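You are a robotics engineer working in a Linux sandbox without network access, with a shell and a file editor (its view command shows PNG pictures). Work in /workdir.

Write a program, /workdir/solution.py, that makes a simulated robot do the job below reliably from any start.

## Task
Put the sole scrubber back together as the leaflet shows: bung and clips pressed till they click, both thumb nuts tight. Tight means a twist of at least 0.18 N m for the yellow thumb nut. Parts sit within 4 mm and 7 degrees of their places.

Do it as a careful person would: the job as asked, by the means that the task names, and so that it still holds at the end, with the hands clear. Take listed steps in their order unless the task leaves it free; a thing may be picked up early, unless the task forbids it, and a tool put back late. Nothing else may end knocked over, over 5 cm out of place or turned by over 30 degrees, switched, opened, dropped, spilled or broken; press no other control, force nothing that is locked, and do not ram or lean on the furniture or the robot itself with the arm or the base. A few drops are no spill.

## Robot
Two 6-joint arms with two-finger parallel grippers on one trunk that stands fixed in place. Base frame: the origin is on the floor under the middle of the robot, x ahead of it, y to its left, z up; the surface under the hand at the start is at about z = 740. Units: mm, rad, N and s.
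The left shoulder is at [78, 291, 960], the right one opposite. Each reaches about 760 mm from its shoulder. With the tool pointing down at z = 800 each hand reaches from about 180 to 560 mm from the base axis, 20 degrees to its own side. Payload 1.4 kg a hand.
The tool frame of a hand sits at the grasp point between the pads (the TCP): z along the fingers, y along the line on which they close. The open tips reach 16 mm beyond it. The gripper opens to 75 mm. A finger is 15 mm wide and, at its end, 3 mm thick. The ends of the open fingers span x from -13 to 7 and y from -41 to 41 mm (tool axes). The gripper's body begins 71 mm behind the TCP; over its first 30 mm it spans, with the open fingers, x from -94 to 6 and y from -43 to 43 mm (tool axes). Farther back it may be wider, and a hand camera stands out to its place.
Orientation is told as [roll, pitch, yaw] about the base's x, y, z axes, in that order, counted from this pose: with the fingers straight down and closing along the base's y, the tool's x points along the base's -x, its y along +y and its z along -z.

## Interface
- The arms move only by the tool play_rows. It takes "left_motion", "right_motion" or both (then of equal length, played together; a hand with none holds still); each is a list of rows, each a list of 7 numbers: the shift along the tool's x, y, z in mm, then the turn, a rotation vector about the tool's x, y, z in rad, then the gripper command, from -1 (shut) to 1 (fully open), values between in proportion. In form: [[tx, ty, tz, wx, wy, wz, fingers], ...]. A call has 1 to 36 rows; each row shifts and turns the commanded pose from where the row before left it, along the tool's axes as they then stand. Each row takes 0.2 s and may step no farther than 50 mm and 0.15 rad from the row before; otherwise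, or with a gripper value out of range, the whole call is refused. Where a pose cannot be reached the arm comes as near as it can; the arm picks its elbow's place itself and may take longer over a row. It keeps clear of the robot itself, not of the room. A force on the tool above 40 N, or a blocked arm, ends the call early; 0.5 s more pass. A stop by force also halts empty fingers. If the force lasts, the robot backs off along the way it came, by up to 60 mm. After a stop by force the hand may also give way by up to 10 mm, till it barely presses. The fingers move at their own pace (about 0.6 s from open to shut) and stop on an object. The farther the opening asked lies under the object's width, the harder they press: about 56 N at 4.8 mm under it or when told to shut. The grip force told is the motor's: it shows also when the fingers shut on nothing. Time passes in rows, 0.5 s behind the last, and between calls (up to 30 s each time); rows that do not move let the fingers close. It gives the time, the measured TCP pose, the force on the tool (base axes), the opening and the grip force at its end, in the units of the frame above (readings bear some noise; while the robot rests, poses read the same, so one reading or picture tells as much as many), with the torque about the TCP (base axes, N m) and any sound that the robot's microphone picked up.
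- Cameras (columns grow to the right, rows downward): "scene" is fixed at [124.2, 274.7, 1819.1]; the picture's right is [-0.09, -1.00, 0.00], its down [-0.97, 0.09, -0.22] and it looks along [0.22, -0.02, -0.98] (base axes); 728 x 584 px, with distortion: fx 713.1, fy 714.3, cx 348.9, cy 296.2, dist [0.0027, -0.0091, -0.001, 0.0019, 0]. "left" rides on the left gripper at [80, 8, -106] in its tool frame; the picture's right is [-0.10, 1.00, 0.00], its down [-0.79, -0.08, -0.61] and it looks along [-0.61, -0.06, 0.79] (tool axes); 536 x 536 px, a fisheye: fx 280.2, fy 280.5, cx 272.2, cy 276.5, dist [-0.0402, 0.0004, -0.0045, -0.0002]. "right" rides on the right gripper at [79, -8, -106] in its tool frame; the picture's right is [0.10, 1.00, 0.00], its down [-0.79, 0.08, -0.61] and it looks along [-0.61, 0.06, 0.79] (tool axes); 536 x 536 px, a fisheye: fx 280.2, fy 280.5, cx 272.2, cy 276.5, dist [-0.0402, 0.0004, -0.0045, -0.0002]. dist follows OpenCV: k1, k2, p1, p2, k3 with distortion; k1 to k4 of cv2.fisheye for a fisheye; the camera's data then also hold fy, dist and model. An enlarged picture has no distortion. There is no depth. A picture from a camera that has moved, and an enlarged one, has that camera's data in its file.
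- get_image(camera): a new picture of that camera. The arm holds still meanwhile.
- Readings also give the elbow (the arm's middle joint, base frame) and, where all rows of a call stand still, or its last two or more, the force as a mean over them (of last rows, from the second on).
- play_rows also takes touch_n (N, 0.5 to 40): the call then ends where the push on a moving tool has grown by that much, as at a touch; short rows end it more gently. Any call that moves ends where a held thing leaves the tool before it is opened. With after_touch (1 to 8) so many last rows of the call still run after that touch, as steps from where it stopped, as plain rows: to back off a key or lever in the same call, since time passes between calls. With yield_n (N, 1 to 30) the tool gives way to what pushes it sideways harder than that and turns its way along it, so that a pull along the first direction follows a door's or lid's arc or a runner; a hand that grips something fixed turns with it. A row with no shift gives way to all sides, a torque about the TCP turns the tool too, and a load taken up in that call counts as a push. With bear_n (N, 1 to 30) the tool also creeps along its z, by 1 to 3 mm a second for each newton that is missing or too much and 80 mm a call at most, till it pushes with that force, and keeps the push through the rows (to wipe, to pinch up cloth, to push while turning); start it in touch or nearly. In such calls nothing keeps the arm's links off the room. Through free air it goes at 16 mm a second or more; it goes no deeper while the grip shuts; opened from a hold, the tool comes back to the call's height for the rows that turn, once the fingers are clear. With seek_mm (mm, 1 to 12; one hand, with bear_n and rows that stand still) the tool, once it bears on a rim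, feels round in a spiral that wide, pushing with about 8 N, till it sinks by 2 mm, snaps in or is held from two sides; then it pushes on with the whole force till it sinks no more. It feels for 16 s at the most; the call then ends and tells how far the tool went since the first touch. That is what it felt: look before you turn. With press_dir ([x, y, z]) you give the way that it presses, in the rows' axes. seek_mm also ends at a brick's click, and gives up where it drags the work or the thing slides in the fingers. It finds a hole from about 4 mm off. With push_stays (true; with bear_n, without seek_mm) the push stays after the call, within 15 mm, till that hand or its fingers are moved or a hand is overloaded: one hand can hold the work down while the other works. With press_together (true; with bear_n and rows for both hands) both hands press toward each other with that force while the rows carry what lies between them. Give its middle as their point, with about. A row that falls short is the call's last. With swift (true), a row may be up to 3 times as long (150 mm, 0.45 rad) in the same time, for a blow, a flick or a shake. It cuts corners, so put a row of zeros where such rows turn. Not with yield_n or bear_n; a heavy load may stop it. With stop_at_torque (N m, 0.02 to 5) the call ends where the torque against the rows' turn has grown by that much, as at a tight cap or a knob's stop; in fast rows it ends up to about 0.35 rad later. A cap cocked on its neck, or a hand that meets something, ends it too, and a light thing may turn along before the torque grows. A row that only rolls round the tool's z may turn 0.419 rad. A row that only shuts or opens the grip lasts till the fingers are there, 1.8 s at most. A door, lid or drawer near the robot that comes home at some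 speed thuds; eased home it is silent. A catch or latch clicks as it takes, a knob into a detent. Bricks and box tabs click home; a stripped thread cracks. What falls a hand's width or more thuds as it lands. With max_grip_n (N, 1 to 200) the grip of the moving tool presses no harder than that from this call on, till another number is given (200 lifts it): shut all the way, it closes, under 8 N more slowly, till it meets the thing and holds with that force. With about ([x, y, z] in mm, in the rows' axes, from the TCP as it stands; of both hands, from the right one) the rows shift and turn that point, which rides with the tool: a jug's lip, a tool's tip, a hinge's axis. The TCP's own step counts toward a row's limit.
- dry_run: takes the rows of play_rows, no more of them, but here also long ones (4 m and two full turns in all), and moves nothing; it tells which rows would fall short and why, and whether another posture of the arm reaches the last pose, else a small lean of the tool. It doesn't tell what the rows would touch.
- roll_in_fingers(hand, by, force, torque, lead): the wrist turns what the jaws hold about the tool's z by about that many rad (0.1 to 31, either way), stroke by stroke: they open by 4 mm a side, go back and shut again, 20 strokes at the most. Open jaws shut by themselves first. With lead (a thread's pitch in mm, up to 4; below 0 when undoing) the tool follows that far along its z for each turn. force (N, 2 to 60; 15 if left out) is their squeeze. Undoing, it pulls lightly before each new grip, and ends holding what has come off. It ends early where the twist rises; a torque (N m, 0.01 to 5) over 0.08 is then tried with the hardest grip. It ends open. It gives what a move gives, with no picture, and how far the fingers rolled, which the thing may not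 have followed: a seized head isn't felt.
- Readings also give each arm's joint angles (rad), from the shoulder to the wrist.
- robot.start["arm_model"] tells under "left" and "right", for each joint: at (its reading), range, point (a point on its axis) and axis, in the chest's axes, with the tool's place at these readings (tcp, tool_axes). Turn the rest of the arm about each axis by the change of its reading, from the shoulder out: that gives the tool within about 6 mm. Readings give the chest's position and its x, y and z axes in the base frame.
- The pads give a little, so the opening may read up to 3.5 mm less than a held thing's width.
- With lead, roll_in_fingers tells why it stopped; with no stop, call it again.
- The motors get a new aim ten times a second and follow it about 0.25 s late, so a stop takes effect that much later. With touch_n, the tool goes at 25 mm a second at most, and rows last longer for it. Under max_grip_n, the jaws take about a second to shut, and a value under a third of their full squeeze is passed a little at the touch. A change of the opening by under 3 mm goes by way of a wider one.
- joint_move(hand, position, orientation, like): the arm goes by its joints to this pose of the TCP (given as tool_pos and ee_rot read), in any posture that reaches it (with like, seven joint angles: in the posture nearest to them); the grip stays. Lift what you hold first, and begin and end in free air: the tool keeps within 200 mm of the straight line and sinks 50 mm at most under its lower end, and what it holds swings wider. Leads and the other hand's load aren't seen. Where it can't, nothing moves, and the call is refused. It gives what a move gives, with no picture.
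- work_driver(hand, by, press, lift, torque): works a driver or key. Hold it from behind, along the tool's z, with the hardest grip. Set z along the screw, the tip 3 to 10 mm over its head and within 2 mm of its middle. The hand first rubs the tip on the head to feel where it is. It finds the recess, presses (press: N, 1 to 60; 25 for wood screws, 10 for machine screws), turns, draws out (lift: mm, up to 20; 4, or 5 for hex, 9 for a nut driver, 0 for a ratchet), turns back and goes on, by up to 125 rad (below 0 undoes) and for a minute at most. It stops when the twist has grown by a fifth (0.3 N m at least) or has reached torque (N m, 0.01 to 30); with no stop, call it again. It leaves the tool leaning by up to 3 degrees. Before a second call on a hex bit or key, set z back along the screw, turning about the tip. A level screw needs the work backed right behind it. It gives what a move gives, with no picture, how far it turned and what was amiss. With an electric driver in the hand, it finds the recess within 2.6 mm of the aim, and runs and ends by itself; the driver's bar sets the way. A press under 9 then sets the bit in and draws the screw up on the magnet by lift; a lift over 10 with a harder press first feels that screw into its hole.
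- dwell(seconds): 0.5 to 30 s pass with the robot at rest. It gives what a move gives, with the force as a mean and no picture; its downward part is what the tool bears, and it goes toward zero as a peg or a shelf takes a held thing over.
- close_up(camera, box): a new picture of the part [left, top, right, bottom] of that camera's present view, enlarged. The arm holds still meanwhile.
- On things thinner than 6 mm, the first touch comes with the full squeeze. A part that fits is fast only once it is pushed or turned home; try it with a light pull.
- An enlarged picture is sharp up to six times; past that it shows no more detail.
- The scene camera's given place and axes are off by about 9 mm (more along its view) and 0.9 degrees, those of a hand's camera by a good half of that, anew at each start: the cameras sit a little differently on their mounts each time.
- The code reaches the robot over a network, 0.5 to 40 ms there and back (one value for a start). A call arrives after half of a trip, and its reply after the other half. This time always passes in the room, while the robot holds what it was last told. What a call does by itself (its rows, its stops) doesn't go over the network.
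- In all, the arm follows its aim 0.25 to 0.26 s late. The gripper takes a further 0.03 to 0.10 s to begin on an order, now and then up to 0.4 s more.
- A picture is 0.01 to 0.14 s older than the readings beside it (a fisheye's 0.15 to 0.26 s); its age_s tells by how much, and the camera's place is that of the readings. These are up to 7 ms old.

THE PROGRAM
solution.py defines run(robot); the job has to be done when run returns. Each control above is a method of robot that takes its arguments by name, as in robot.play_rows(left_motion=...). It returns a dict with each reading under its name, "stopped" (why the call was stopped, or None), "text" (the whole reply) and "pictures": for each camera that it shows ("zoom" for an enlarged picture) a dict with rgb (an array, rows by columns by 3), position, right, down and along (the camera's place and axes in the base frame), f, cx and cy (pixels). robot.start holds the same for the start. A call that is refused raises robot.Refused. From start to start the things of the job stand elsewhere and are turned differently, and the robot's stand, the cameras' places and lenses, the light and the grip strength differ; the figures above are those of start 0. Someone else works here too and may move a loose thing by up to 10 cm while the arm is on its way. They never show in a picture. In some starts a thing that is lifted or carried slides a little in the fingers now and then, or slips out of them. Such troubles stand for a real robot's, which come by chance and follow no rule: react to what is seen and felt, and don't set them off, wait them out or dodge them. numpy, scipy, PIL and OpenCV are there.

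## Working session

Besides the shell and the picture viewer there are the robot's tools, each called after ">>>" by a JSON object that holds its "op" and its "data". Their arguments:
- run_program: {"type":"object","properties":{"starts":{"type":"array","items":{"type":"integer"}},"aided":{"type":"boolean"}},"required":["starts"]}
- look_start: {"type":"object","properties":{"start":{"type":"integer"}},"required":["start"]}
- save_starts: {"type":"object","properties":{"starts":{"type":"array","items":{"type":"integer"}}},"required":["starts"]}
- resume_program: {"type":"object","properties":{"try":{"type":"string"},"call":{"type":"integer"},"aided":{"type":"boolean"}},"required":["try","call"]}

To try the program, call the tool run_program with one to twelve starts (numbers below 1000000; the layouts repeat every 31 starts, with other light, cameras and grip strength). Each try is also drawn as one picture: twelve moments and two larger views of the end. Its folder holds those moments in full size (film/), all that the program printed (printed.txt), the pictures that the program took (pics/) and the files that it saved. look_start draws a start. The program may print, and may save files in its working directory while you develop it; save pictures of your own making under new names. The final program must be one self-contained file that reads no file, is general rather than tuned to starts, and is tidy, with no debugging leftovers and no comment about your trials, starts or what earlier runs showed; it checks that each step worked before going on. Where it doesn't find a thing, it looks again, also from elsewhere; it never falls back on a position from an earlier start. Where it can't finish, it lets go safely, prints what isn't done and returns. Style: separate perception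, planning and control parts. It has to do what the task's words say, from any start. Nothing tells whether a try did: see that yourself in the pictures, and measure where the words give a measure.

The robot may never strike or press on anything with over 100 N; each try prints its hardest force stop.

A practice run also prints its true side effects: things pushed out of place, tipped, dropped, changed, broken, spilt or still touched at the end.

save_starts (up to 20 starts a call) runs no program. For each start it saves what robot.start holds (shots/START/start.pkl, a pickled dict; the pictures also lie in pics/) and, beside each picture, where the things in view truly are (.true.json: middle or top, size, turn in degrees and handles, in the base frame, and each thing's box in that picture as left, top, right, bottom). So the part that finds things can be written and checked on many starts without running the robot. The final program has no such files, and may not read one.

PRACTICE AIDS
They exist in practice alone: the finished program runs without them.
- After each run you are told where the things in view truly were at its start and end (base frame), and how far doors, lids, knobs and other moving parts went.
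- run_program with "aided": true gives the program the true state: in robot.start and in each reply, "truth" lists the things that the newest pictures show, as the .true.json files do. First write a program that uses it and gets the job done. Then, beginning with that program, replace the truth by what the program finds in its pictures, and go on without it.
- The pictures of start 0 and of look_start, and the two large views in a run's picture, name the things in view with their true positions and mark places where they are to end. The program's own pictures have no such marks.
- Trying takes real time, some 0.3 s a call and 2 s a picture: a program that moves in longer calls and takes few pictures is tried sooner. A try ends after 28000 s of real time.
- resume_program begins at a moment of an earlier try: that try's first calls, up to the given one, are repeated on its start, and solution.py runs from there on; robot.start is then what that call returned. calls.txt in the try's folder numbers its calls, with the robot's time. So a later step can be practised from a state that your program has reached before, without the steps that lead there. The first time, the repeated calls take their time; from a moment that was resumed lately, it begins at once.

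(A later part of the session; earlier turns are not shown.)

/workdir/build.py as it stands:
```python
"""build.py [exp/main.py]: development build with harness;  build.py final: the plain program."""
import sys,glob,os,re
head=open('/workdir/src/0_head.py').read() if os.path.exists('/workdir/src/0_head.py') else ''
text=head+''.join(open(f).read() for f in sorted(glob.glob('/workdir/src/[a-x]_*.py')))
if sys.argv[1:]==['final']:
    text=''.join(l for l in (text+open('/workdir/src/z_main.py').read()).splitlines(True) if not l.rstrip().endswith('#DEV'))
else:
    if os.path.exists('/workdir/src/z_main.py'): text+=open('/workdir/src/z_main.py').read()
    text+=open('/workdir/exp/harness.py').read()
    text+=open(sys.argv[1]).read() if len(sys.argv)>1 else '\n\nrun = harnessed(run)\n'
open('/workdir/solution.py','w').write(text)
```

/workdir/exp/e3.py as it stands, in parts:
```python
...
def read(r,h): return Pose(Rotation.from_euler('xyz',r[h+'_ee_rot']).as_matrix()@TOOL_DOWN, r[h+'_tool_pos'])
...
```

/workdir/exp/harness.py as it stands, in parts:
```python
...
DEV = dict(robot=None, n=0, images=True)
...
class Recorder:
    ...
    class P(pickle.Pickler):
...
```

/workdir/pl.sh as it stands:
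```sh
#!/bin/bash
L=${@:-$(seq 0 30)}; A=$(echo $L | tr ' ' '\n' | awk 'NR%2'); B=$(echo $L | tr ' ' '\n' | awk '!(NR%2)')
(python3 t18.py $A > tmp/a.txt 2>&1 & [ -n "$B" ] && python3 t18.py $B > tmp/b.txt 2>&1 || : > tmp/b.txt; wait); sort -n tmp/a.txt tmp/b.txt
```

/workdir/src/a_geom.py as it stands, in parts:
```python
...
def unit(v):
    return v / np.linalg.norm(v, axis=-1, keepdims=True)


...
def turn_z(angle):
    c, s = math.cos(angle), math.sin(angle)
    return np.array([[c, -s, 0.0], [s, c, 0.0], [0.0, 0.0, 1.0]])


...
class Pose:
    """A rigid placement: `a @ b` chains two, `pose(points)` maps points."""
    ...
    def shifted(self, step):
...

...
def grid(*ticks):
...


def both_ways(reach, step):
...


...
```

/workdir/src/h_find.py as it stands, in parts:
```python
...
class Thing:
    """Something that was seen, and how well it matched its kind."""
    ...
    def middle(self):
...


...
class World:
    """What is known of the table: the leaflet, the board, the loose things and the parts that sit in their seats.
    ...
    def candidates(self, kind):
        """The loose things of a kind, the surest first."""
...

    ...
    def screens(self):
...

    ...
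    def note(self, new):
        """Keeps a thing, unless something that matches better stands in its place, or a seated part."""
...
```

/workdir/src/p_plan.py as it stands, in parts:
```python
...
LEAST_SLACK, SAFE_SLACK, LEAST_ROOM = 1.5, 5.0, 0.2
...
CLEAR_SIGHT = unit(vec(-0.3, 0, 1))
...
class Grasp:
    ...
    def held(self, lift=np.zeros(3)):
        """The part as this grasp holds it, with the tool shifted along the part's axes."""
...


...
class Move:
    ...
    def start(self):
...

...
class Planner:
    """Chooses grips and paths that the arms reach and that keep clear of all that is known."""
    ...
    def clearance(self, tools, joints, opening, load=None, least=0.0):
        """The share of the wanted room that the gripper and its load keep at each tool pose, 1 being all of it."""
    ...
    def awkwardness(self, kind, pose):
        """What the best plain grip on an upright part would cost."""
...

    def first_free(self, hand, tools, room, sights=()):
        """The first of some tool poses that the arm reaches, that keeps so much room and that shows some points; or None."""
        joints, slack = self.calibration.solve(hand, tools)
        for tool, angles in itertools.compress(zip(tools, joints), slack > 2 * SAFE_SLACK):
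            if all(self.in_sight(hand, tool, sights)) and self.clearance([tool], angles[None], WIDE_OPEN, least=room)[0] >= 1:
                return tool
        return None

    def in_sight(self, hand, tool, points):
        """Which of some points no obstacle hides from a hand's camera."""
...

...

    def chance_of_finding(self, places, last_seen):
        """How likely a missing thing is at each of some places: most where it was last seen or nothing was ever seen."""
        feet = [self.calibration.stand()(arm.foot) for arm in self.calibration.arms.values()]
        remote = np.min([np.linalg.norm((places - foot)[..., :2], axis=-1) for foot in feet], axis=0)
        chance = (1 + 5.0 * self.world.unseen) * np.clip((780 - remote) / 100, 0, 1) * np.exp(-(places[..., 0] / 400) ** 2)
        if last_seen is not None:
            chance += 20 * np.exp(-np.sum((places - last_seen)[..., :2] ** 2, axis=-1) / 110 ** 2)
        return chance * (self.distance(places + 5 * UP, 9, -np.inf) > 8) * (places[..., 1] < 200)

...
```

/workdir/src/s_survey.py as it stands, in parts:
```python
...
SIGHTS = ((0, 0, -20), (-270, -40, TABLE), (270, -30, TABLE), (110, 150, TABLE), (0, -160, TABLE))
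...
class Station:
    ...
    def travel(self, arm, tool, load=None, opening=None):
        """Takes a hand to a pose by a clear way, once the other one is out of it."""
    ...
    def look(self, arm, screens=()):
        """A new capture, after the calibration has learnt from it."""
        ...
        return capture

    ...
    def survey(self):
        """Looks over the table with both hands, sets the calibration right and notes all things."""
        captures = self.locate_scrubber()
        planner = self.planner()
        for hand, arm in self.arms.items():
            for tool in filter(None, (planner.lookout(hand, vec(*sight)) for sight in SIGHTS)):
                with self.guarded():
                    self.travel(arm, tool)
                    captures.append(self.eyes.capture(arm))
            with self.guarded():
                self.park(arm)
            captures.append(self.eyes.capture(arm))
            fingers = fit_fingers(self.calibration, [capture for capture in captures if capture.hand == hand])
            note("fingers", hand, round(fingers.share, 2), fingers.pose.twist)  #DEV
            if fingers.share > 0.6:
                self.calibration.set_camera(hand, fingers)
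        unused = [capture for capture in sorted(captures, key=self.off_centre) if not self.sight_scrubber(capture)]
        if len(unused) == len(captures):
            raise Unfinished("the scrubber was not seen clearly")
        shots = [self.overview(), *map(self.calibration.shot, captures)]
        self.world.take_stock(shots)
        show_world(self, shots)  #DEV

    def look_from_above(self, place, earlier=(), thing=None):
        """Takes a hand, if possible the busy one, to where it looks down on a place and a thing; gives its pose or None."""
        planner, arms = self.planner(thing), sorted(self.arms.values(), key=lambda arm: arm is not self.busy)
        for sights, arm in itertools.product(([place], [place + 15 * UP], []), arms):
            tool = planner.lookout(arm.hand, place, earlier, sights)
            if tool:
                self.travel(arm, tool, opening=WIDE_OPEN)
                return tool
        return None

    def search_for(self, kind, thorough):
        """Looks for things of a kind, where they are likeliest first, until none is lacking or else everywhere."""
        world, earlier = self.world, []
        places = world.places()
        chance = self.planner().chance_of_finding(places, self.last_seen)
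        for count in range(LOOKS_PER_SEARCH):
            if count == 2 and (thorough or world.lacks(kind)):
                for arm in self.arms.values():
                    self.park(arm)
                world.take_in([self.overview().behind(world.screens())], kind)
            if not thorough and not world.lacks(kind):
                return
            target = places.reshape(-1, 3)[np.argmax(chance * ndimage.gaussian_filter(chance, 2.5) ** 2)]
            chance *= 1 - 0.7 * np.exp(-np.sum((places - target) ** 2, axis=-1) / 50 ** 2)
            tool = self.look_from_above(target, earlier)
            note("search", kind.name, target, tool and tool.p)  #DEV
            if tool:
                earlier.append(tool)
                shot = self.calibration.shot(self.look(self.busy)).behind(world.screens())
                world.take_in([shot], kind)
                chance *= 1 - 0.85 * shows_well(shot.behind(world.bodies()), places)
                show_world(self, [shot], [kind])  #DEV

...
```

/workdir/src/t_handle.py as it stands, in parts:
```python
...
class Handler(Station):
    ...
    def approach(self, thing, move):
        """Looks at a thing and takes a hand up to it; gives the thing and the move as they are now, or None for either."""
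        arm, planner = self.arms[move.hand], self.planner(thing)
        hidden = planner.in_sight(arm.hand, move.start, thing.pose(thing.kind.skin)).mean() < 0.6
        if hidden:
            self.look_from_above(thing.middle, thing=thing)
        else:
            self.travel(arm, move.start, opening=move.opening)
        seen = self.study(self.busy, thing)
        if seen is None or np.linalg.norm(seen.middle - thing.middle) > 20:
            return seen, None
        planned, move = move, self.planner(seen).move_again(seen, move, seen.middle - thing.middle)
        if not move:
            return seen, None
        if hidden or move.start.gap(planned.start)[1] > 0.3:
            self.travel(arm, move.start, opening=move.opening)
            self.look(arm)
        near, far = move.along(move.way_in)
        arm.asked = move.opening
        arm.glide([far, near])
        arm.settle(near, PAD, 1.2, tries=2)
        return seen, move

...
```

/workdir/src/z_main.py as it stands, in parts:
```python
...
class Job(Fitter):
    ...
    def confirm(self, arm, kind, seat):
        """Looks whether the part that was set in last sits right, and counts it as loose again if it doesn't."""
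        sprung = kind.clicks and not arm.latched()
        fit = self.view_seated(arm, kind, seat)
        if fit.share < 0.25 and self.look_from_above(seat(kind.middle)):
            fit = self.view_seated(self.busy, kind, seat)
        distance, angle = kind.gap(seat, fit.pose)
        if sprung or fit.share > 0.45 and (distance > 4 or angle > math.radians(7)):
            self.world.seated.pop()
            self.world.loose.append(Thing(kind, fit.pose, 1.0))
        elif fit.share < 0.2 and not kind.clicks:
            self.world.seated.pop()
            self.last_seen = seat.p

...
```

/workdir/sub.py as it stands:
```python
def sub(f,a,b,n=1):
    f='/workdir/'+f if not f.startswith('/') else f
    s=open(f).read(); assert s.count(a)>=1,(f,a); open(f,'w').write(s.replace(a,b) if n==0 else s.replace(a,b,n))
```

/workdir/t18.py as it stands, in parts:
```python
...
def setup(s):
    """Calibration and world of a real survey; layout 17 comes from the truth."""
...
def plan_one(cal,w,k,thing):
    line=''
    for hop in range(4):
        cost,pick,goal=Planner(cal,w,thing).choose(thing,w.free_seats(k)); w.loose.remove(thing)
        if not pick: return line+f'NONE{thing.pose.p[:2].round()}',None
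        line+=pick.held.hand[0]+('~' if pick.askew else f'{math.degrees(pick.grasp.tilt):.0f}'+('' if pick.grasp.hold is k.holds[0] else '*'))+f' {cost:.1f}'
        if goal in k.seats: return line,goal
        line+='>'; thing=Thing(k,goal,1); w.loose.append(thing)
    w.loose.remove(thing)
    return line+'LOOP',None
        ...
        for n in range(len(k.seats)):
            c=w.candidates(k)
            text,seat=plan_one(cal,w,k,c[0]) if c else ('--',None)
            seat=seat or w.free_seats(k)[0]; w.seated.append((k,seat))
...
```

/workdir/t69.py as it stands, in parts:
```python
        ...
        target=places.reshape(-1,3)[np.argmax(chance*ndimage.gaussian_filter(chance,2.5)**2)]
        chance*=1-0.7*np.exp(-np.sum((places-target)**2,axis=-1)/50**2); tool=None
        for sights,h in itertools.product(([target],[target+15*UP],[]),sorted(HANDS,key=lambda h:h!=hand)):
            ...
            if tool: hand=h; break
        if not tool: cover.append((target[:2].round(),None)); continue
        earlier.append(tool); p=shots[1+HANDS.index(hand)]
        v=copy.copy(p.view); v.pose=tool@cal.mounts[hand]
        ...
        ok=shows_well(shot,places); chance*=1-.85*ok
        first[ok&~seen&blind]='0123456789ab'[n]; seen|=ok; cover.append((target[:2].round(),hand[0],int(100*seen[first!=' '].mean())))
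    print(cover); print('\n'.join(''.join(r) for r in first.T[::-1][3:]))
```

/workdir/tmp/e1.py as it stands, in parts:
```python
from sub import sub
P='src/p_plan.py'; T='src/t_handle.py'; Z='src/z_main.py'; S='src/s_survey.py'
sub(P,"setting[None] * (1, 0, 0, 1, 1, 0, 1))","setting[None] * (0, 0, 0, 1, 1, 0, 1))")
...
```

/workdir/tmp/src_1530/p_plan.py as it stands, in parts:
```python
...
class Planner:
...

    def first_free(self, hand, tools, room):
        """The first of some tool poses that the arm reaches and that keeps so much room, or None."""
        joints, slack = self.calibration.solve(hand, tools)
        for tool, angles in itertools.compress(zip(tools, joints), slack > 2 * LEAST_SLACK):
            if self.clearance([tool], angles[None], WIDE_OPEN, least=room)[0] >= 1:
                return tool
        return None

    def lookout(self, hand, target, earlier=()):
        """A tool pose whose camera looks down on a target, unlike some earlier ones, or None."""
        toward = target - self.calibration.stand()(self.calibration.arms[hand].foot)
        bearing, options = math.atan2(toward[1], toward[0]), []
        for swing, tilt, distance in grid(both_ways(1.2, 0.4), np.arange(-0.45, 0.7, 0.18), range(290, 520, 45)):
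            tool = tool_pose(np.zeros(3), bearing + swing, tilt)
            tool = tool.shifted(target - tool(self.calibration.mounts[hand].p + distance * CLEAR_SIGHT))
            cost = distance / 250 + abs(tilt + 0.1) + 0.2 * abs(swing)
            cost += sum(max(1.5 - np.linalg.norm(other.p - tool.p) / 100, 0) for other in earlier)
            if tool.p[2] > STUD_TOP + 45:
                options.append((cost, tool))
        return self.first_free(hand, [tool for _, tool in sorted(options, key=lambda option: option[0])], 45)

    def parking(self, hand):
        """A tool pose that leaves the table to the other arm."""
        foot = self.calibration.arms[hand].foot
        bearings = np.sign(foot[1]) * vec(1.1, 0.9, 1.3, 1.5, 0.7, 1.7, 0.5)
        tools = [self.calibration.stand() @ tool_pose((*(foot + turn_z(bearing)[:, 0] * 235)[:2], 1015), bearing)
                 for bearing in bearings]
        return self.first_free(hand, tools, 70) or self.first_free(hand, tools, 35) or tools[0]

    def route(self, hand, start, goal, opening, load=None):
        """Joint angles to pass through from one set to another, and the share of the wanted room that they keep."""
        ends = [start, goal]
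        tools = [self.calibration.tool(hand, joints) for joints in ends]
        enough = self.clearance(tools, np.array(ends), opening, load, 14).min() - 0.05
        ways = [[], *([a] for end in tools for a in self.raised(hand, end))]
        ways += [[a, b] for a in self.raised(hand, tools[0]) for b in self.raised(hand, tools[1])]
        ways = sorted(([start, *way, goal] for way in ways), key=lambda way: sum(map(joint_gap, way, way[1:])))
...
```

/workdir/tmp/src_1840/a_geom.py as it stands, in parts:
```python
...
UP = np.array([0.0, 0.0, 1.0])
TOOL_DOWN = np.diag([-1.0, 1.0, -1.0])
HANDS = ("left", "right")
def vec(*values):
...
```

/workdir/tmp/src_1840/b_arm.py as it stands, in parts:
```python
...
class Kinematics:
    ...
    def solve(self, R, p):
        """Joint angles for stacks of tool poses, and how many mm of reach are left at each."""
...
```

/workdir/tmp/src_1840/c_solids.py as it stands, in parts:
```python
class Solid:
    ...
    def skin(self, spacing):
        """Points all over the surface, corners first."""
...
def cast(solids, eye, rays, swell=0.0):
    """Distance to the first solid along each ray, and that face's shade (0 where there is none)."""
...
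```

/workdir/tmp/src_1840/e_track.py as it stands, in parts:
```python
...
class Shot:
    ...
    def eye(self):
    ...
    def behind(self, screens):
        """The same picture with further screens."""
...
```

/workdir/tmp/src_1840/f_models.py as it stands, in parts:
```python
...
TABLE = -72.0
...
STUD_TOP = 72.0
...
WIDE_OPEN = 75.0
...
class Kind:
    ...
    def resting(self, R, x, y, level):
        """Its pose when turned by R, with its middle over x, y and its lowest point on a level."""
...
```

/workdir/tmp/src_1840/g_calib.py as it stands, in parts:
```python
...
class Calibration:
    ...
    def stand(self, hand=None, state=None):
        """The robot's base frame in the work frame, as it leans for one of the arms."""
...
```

```bash
cd /workdir && PYTHONPATH=. python3 - <<'EOF'
from sub import sub
f='src/p_plan.py'
s=open(f).read()
a=s.index('    def first_free('); b=s.index('    def chance_of_finding(')
s=s[:a]+'''    def first_free(self, hand, tools, room):
        """The first of some tool poses that the arm reaches and that keeps so much room, or None."""
        joints, slack = self.calibration.solve(hand, tools)
        for tool, angles in itertools.compress(zip(tools, joints), slack > 2 * SAFE_SLACK):
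            if self.clearance([tool], angles[None], WIDE_OPEN, least=room)[0] >= 1:
                return tool
        return None

    def share_in_sight(self, eye, points):
        """The share of some points that no obstacle hides from an eye."""
        spokes = points - eye
        return np.mean(cast(self.solids, eye, unit(spokes))[0] > np.linalg.norm(spokes, axis=1) - 2)

    def lookout(self, hand, target, sights=(), earlier=()):
        """The cost and the tool pose for a camera to look down on a target and see some points, unlike some earlier eyes."""
        toward = target - self.calibration.stand()(self.calibration.arms[hand].foot)
        bearing = turn_z(math.atan2(toward[1], toward[0]))
        slants = grid((-0.9, -0.65, -0.45, -0.3, -0.15, 0, 0.2), (-0.6, -0.3, 0, 0.3, 0.6), [1])
        eyes = (target + vec(240, 280, 330, 400, 500)[:, None, None] * unit(slants) @ bearing.T).reshape(-1, 3)
        distances, sight_lines = np.linalg.norm(target - eyes, axis=1), unit(target - eyes)
        eye_costs = np.abs(distances - 280) / 250 + np.abs(np.arccos(-sight_lines[:, 2]) - 0.15)
        eye_costs += sum(np.maximum(1 - np.linalg.norm(eyes - other, axis=1) / 100, 0) for other in earlier)
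        eye_costs += [5 * (1 - self.share_in_sight(eye, sights)) if len(sights) else 0 for eye in eyes]
        angles = grid((0, -0.3, -0.6, -0.9), both_ways(2, 0.4), np.arange(-0.6, 0.5, 0.2))
        turns = bearing @ Rotation.from_euler("YZY", angles).as_matrix() @ TOOL_DOWN
        seen = sight_lines @ turns
        costs = eye_costs + 1.5 * np.arccos(np.minimum(seen @ CLEAR_SIGHT, 1)) + np.abs(angles) @ vec([0.4], [0.2], [0])
        places = eyes - (turns @ self.calibration.mounts[hand].p)[:, None]
        costs[(seen[..., 0] < -0.38 * seen[..., 2]) | (seen @ self.calibration.mounts[hand].R[:, 2] < 0.68)] = np.inf
        costs[places[..., 2] < STUD_TOP + 45] = np.inf
        order = np.argsort(costs, axis=None)[:np.isfinite(costs).sum()]
        options = {Pose(turns[i], places[i, j]): costs[i, j] for i, j in zip(*np.unravel_index(order, costs.shape))}
        tool = self.first_free(hand, list(options), 45)
        return options.get(tool, np.inf), tool

'''+s[b:]
open(f,'w').write(s)
f='src/s_survey.py'
sub(f,"(planner.lookout(hand, vec(*sight)) for sight in SIGHTS)","(planner.lookout(hand, vec(*sight))[1] for sight in SIGHTS)")
s=open(f).read()
a=s.index('    def look_from_above('); b=s.index('    def search_for(')
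s=s[:a]+'''    def look_from_above(self, sights, earlier=(), thing=None):
        """Takes a hand, rather the busy one, to where it looks down on some points of a thing; tells whether it did."""
        planner = self.planner(thing)
        options = {arm: planner.lookout(arm.hand, sights.mean(axis=0), sights, earlier) for arm in self.arms.values()}
        arm = min(options, key=lambda arm: options[arm][0] + 0.5 * (arm is not self.busy))
        if options[arm][1]:
            self.travel(arm, options[arm][1], opening=WIDE_OPEN)
        return options[arm][1] is not None

'''+s[b:]
s=s.replace('''            chance *= 1 - 0.7 * np.exp(-np.sum((places - target) ** 2, axis=-1) / 50 ** 2)
            tool = self.look_from_above(target, earlier)
            note("search", kind.name, target, tool and tool.p)  #DEV
            if tool:
                earlier.append(tool)
                shot = self.calibration.shot(self.look(self.busy)).behind(world.screens())
''','''            around = np.linalg.norm(places - target, axis=-1) < 65
            sights = places[around & (chance > 0.3 * chance[around].max())] + 4 * UP
            chance[around] *= 0.4
            note("search", kind.name, target, len(sights))  #DEV
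            if self.look_from_above(sights, earlier):
                shot = self.calibration.shot(self.look(self.busy)).behind(world.screens())
                earlier.append(shot.eye)
''')
open(f,'w').write(s)
f='src/t_handle.py'
sub(f,'''        arm, planner = self.arms[move.hand], self.planner(thing)
        hidden = planner.in_sight(arm.hand, move.start, thing.pose(thing.kind.skin)).mean() < 0.6
        if hidden:
            self.look_from_above(thing.middle, thing=thing)
        else:
''','''        arm, skin = self.arms[move.hand], thing.pose(thing.kind.skin[::3])
        hidden = self.planner(thing).share_in_sight(move.start(self.calibration.mounts[arm.hand].p), skin) < 0.6
        if not (hidden and self.look_from_above(skin, thing=thing)):
''')
sub('src/z_main.py',"self.look_from_above(seat(kind.middle))","self.look_from_above(seat(kind.middle)[None])")
s=open('t69.py').read()
a=s.index("        chance*=1-0.7"); b=s.index("        if not tool")
s=s[:a]+'''        around=np.linalg.norm(places-target,axis=-1)<65; sights=places[around&(chance>.3*chance[around].max())]+4*UP; chance[around]*=.4
        t0=time.time(); o={h:P.lookout(h,sights.mean(0),sights,earlier) for h in HANDS}; hand=min(o,key=lambda h:o[h][0]+.5*(h!=hand)); tool=o[hand][1]
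'''+s[b:]
s=s.replace("earlier.append(tool);","earlier.append(tool(cal.mounts[hand].p));").replace("hand[0],int(","hand[0],round(o[hand][0],1),round(time.time()-t0),int(")
open('t69.py','w').write(s)
EOF
(python3 t69.py 6 > tmp/a.txt 2>&1 & python3 t69.py 25 > tmp/b.txt 2>&1; wait); cat tmp/a.txt tmp/b.txt | sed 's/np.float64//g;s/np.int64//g;s/array//g;s/[ ]*\([-0-9]*\)\.,[ ]*/\1,/g;s/[()]//g' | cut -c1-400 | awk 'NR<12 || (NR>25 && NR<37)'
```

```text
6 lacks ['thumb nut'] ['yellow thumb nut', [84,-194,-68.]]
[[20,138.], 'l', 0.8, 1, 16, [140,138.], 'l', 0.9, 1, 33, [-280,78.], 'l', 0.8, 1, 48, [-60,-182.], 'l', 0.3, 1, 66, [420,158.], 'l', 1.3, 1, 76, [-480,-222.], 'l', 0.7, 1, 84, [-460,58.], 'l', 1.0, 1, 88, [240,-222.], 'l', 0.3, 1, 93, [-320,-222.], 'l', 0.3, 1, 96, [20,-62.], 'l', 2.6, 1, 96, [-520,98.], 'l', 1.3, 1, 97, [420,-182.], 'l', 0.6, 1, 99]
                                                
                      00000000000000001111114444
                      00000000000000011......444
                      00000000000011..........44
                      0000000001111..........444
             220000000000000000011...........444
aaa6666222222220....0000000000000...............
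aa66666222222220... .  .......  . ..............
a66666222 .22220. .               ..............
25 lacks [] ['yellow thumb nut', [-1,163,-63.], 'yellow thumb nut', [66,-154,-63.]]
[[40,138.], 'l', 1.5, 1, 12, [200,178.], 'r', 1.0, 1, 37, [-260,78.], 'l', 0.8, 1, 50, [180,-182.], 'l', 0.8, 1, 61, [-120,-102.], 'l', 0.3, 1, 78, [-60,98.], 'l', 1.1, 1, 79, [-520,-142.], 'l', 0.3, 1, 90, [340,-222.], 'r', 0.3, 1, 95, [160,-22.], 'r', 0.7, 1, 97, [-520,158.], 'l', 1.3, 1, 99, [-40,178.], 'l', 1.4, 1, 99, [360,158.], 'r', 0.9, 1, 99]
                                                
9                      0000000000111111111111111
9                      000 000000111111111111111
9                      00   0000.........1111111
2                      000 000000..........11111
.                      0000000000...........1111
...22222222222222..25005000000000.............11
....222222222222... .  .......  . .............1
......22        ...               ..............
```

```bash
cd /workdir && PYTHONPATH=. python3 - <<'EOF'
from sub import sub
sub('t18.py',"        line+=pick.held.hand[0]","        if isinstance(pick,Drag): line+=f'{pick.hand[0]}DRAG {cost:.1f}>'; thing=Thing(k,thing.pose.shifted(pick.way_out[-2]),1); w.loose.append(thing); continue\n        line+=pick.held.hand[0]")
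sub('t18.py',"c=w.candidates(k)\n","c=sorted(w.candidates(k),key=lambda t:Planner(cal,w,t).awkwardness(k,k.resting(turn_z(t.pose.yaw),*t.middle[:2],TABLE)) if len(k.seats)>1 else 0)\n")
EOF
cat > t70.py <<'EOF'
from t18 import *
for s in (0,7,22):
    cal,w=setup(s); w.loose=[]; w.leaflet=World().leaflet; P=Planner(cal,w)
    for hand in HANDS:
        line=f'{s} {hand}'
        for sight in SIGHTS:
            c,t=P.lookout(hand,vec(*sight))
            if t:
                e=t(cal.mounts[hand].p)-sight; q=cal.solve(hand,[t])[0][0]
                line+=f' | {c:.1f} d{np.linalg.norm(e):.0f} slant{math.degrees(math.acos(unit(e)[2])):.0f} lean{180-math.degrees(t.lean):.0f} q6 {math.degrees(q[5]):.0f}'
            else: line+=' | none'
        print(line)
EOF
python3 t70.py; time ./pl.sh 1 7 10 11 13 15 17 20 22 23 25 26 | cut -c1-260
```

```text
0 left | 0.4 d280 slant24 lean11 q6 -0 | 0.3 d330 slant17 lean0 q6 -0 | 0.8 d330 slant33 lean17 q6 -0 | 1.1 d400 slant42 lean23 q6 -0 | 0.3 d330 slant9 lean11 q6 -0
0 right | 0.8 d280 slant17 lean24 q6 -98 | 1.9 d400 slant43 lean34 q6 -84 | 0.3 d330 slant17 lean0 q6 5 | 1.1 d400 slant42 lean23 q6 5 | 0.8 d330 slant33 lean17 q6 5
7 left | 0.4 d280 slant24 lean11 q6 -3 | 0.6 d330 slant24 lean11 q6 -2 | 0.8 d330 slant33 lean23 q6 -3 | 1.1 d400 slant42 lean23 q6 -3 | 0.3 d330 slant17 lean0 q6 -3
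7 right | 1.1 d280 slant28 lean34 q6 109 | 1.9 d400 slant43 lean52 q6 111 | 0.6 d330 slant24 lean11 q6 -1 | 1.4 d330 slant24 lean40 q6 102 | 0.8 d330 slant33 lean17 q6 -1
22 left | 0.6 d280 slant42 lean23 q6 1 | 0.9 d280 slant33 lean34 q6 1 | 1.0 d330 slant42 lean29 q6 1 | 1.5 d400 slant28 lean34 q6 -114 | 0.6 d330 slant24 lean11 q6 1
22 right | 0.4 d280 slant24 lean11 q6 1 | 1.3 d330 slant42 lean40 q6 1 | 0.3 d330 slant9 lean11 q6 2 | 0.8 d330 slant9 lean11 q6 -72 | 0.3 d330 slant17 lean0 q6 1
 1 bu l15 0.3|si l~ 2.0>l15 0.1|br l15 0.2|cl r15 0.1|cl r-7* 2.0>r22 0.2|br r15 0.0|br l22 2.1|nu r-30 0.9 Sr17 0.1|nu rDRAG 5.0>r-22 1.4 Sl17 0.1|bo r15 0.0| 33
 7 bu l15 0.1|si l15 0.1|br l~ 1.9>l15 0.2|cl l15 0.2|cl l15 0.2|br l38 0.3|br l~ 4.3>l38 0.3|nu l30 0.2 Sl17 0.4|nu r45 1.5 Sl15 1.0|bo r30 0.2| 20
10 bu l15 0.1|si l15 0.0|br l~ 1.6>l15 0.1|cl l15 0.1|cl l22 0.3|br r45 0.4|br r60 4.9>l30 0.2|nu l38 0.3 Sl17 0.4|nu r38 0.3 Sr16 1.1|bo r15 0.0| 18
11 bu l15 0.1|si l15 0.1|br l15 0.2|cl l15 0.4|cl l~ 5.3>r15 0.1|br r30 0.2|br r~ 2.9>l22 0.2|nu r30 0.2 Sr17 0.4|nu l22 0.1 Sl17 0.3|bo r15 0.1| 33
13 bu l15 0.1|si r~ 3.7>l15 0.2|br l15 0.2|cl l15* 1.6>l15 0.1|cl l~ 3.4>r60 1.1|br l15 0.0|br l15 0.1|nu l15 0.0 Sl17 0.1|nu l15 0.0 Sl17 0.1|bo l22 0.1| 18
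15 bu r38 1.5>r15 0.2|si r15 0.2|br l~ 2.0>r15 0.1|cl r0 0.3|cl r-7* 1.8>r15 0.1|br r15 0.0|br r-7 0.5|nu r15 0.0 Sr17 0.1|nu lDRAG 7.7>r-15 0.7 Sr17 0.1|bo r15 0.1| 52
17 bu l45 2.1>r15 0.6|si l30 0.3|br l~ 2.5>r22 0.1|cl l53 2.8>r15 0.1|cl r~ 5.3>r30 1.0|br r15 0.0|br r45 0.7|nu r15 0.2 Sr17 0.1|nu r45 1.2 Sl10 3.3|bo r15 0.0| 39
20 bu l15 0.1|si l-7 2.3|br l15 0.2|cl l~ 3.2>r15 0.1|cl l~ 3.5>l15 0.1|br r22 0.1|br l30 1.1|nu l15 0.0 Sl17 0.1|nu r22 0.1 Sl17 0.1|bo r15 0.0| 34
22 bu l45 1.6>r15 0.2|si l~ 2.4>l30 0.3|br l~ 3.2>r15 0.1|cl r22 1.9|cl r22 1.6|br r15 0.1|br r30 0.3|nu r15 0.0 Sr17 0.1|nu r30 0.3 Sr16 0.8|bo r15 0.1| 25
23 bu l15 0.1|si l15 0.1|br l15 0.2|cl r~ 2.5>r38 0.4|cl r53 4.0>l15 0.2|br r22 0.2|br r38* 0.6|nu r22 0.1 Sr17 0.3|nu r38 0.4 Sl17 0.4|bo r15 0.0| 24
25 bu l15 0.1|si l15 0.1|br l15 0.9|cl l15 0.2|cl l38 1.7|br r38 0.3|br l30 0.2|nu l30 0.2 Sl17 0.6|nu rDRAG 7.2>r45 1.2 Sr16 0.8|bo r15 0.0| 27
26 bu r38 1.5>r15 0.2|si l45 2.2>r15 0.1|br r~ 2.7>r15 0.3|cl r15 0.1|cl r~ 4.9>r15 0.2|br r15 0.0|br r22 0.2|nu r15 0.1 Sr17 0.1|nu r38 0.4 Sr17 0.3|bo r15 0.0| 26
real	3m9.530s
user	5m18.771s
sys	0m29.903s
```

```bash
cd /workdir && ls && wc -l src/*.py && python3 build.py && python3 -m py_compile solution.py && wc -l solution.py
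```

```text
ba.py
build.py
bundle.py
dev.py
exp
ins.sh
mkck.py
mont.py
notes.txt
nv.sh
nw.sh
pics
pl.sh
runs
shots
solution.py
src
start0
sub.py
t1.py
t10.py
t11.py
t12.py
t13.py
t14.py
t15.py
t16.py
t17.py
t18.py
t19.py
t2.py
t20.py
t21.py
t22.py
t23.py
t24.py
t25.py
t26.py
t27.py
t28.py
t29.py
t3.py
t30.py
t31.py
t32.py
t33.py
t34.py
t35.py
t36.py
t37.py
t38.py
t39.py
t4.py
t40.py
t41.py
t42.py
t43.py
t44.py
t45.py
t46.py
t47.py
t48.py
t49.py
t5.py
t50.py
t51.py
t52.py
t53.py
t54.py
t55.py
t56.py
t57.py
t58.py
t59.py
t6.py
t60.py
t61.py
t62.py
t63.py
t64.py
t65.py
t66.py
t67.py
t68.py
t69.py
t7.py
t70.py
t8.py
t9.py
tmp
viz.py
   177 src/a_geom.py
    76 src/b_arm.py
    96 src/c_solids.py
   359 src/e_track.py
   220 src/f_models.py
   133 src/g_calib.py
   290 src/h_find.py
   577 src/p_plan.py
   231 src/r_control.py
   175 src/s_survey.py
   225 src/t_handle.py
    78 src/u_nuts.py
   107 src/z_main.py
  2744 total
2929 solution.py
```

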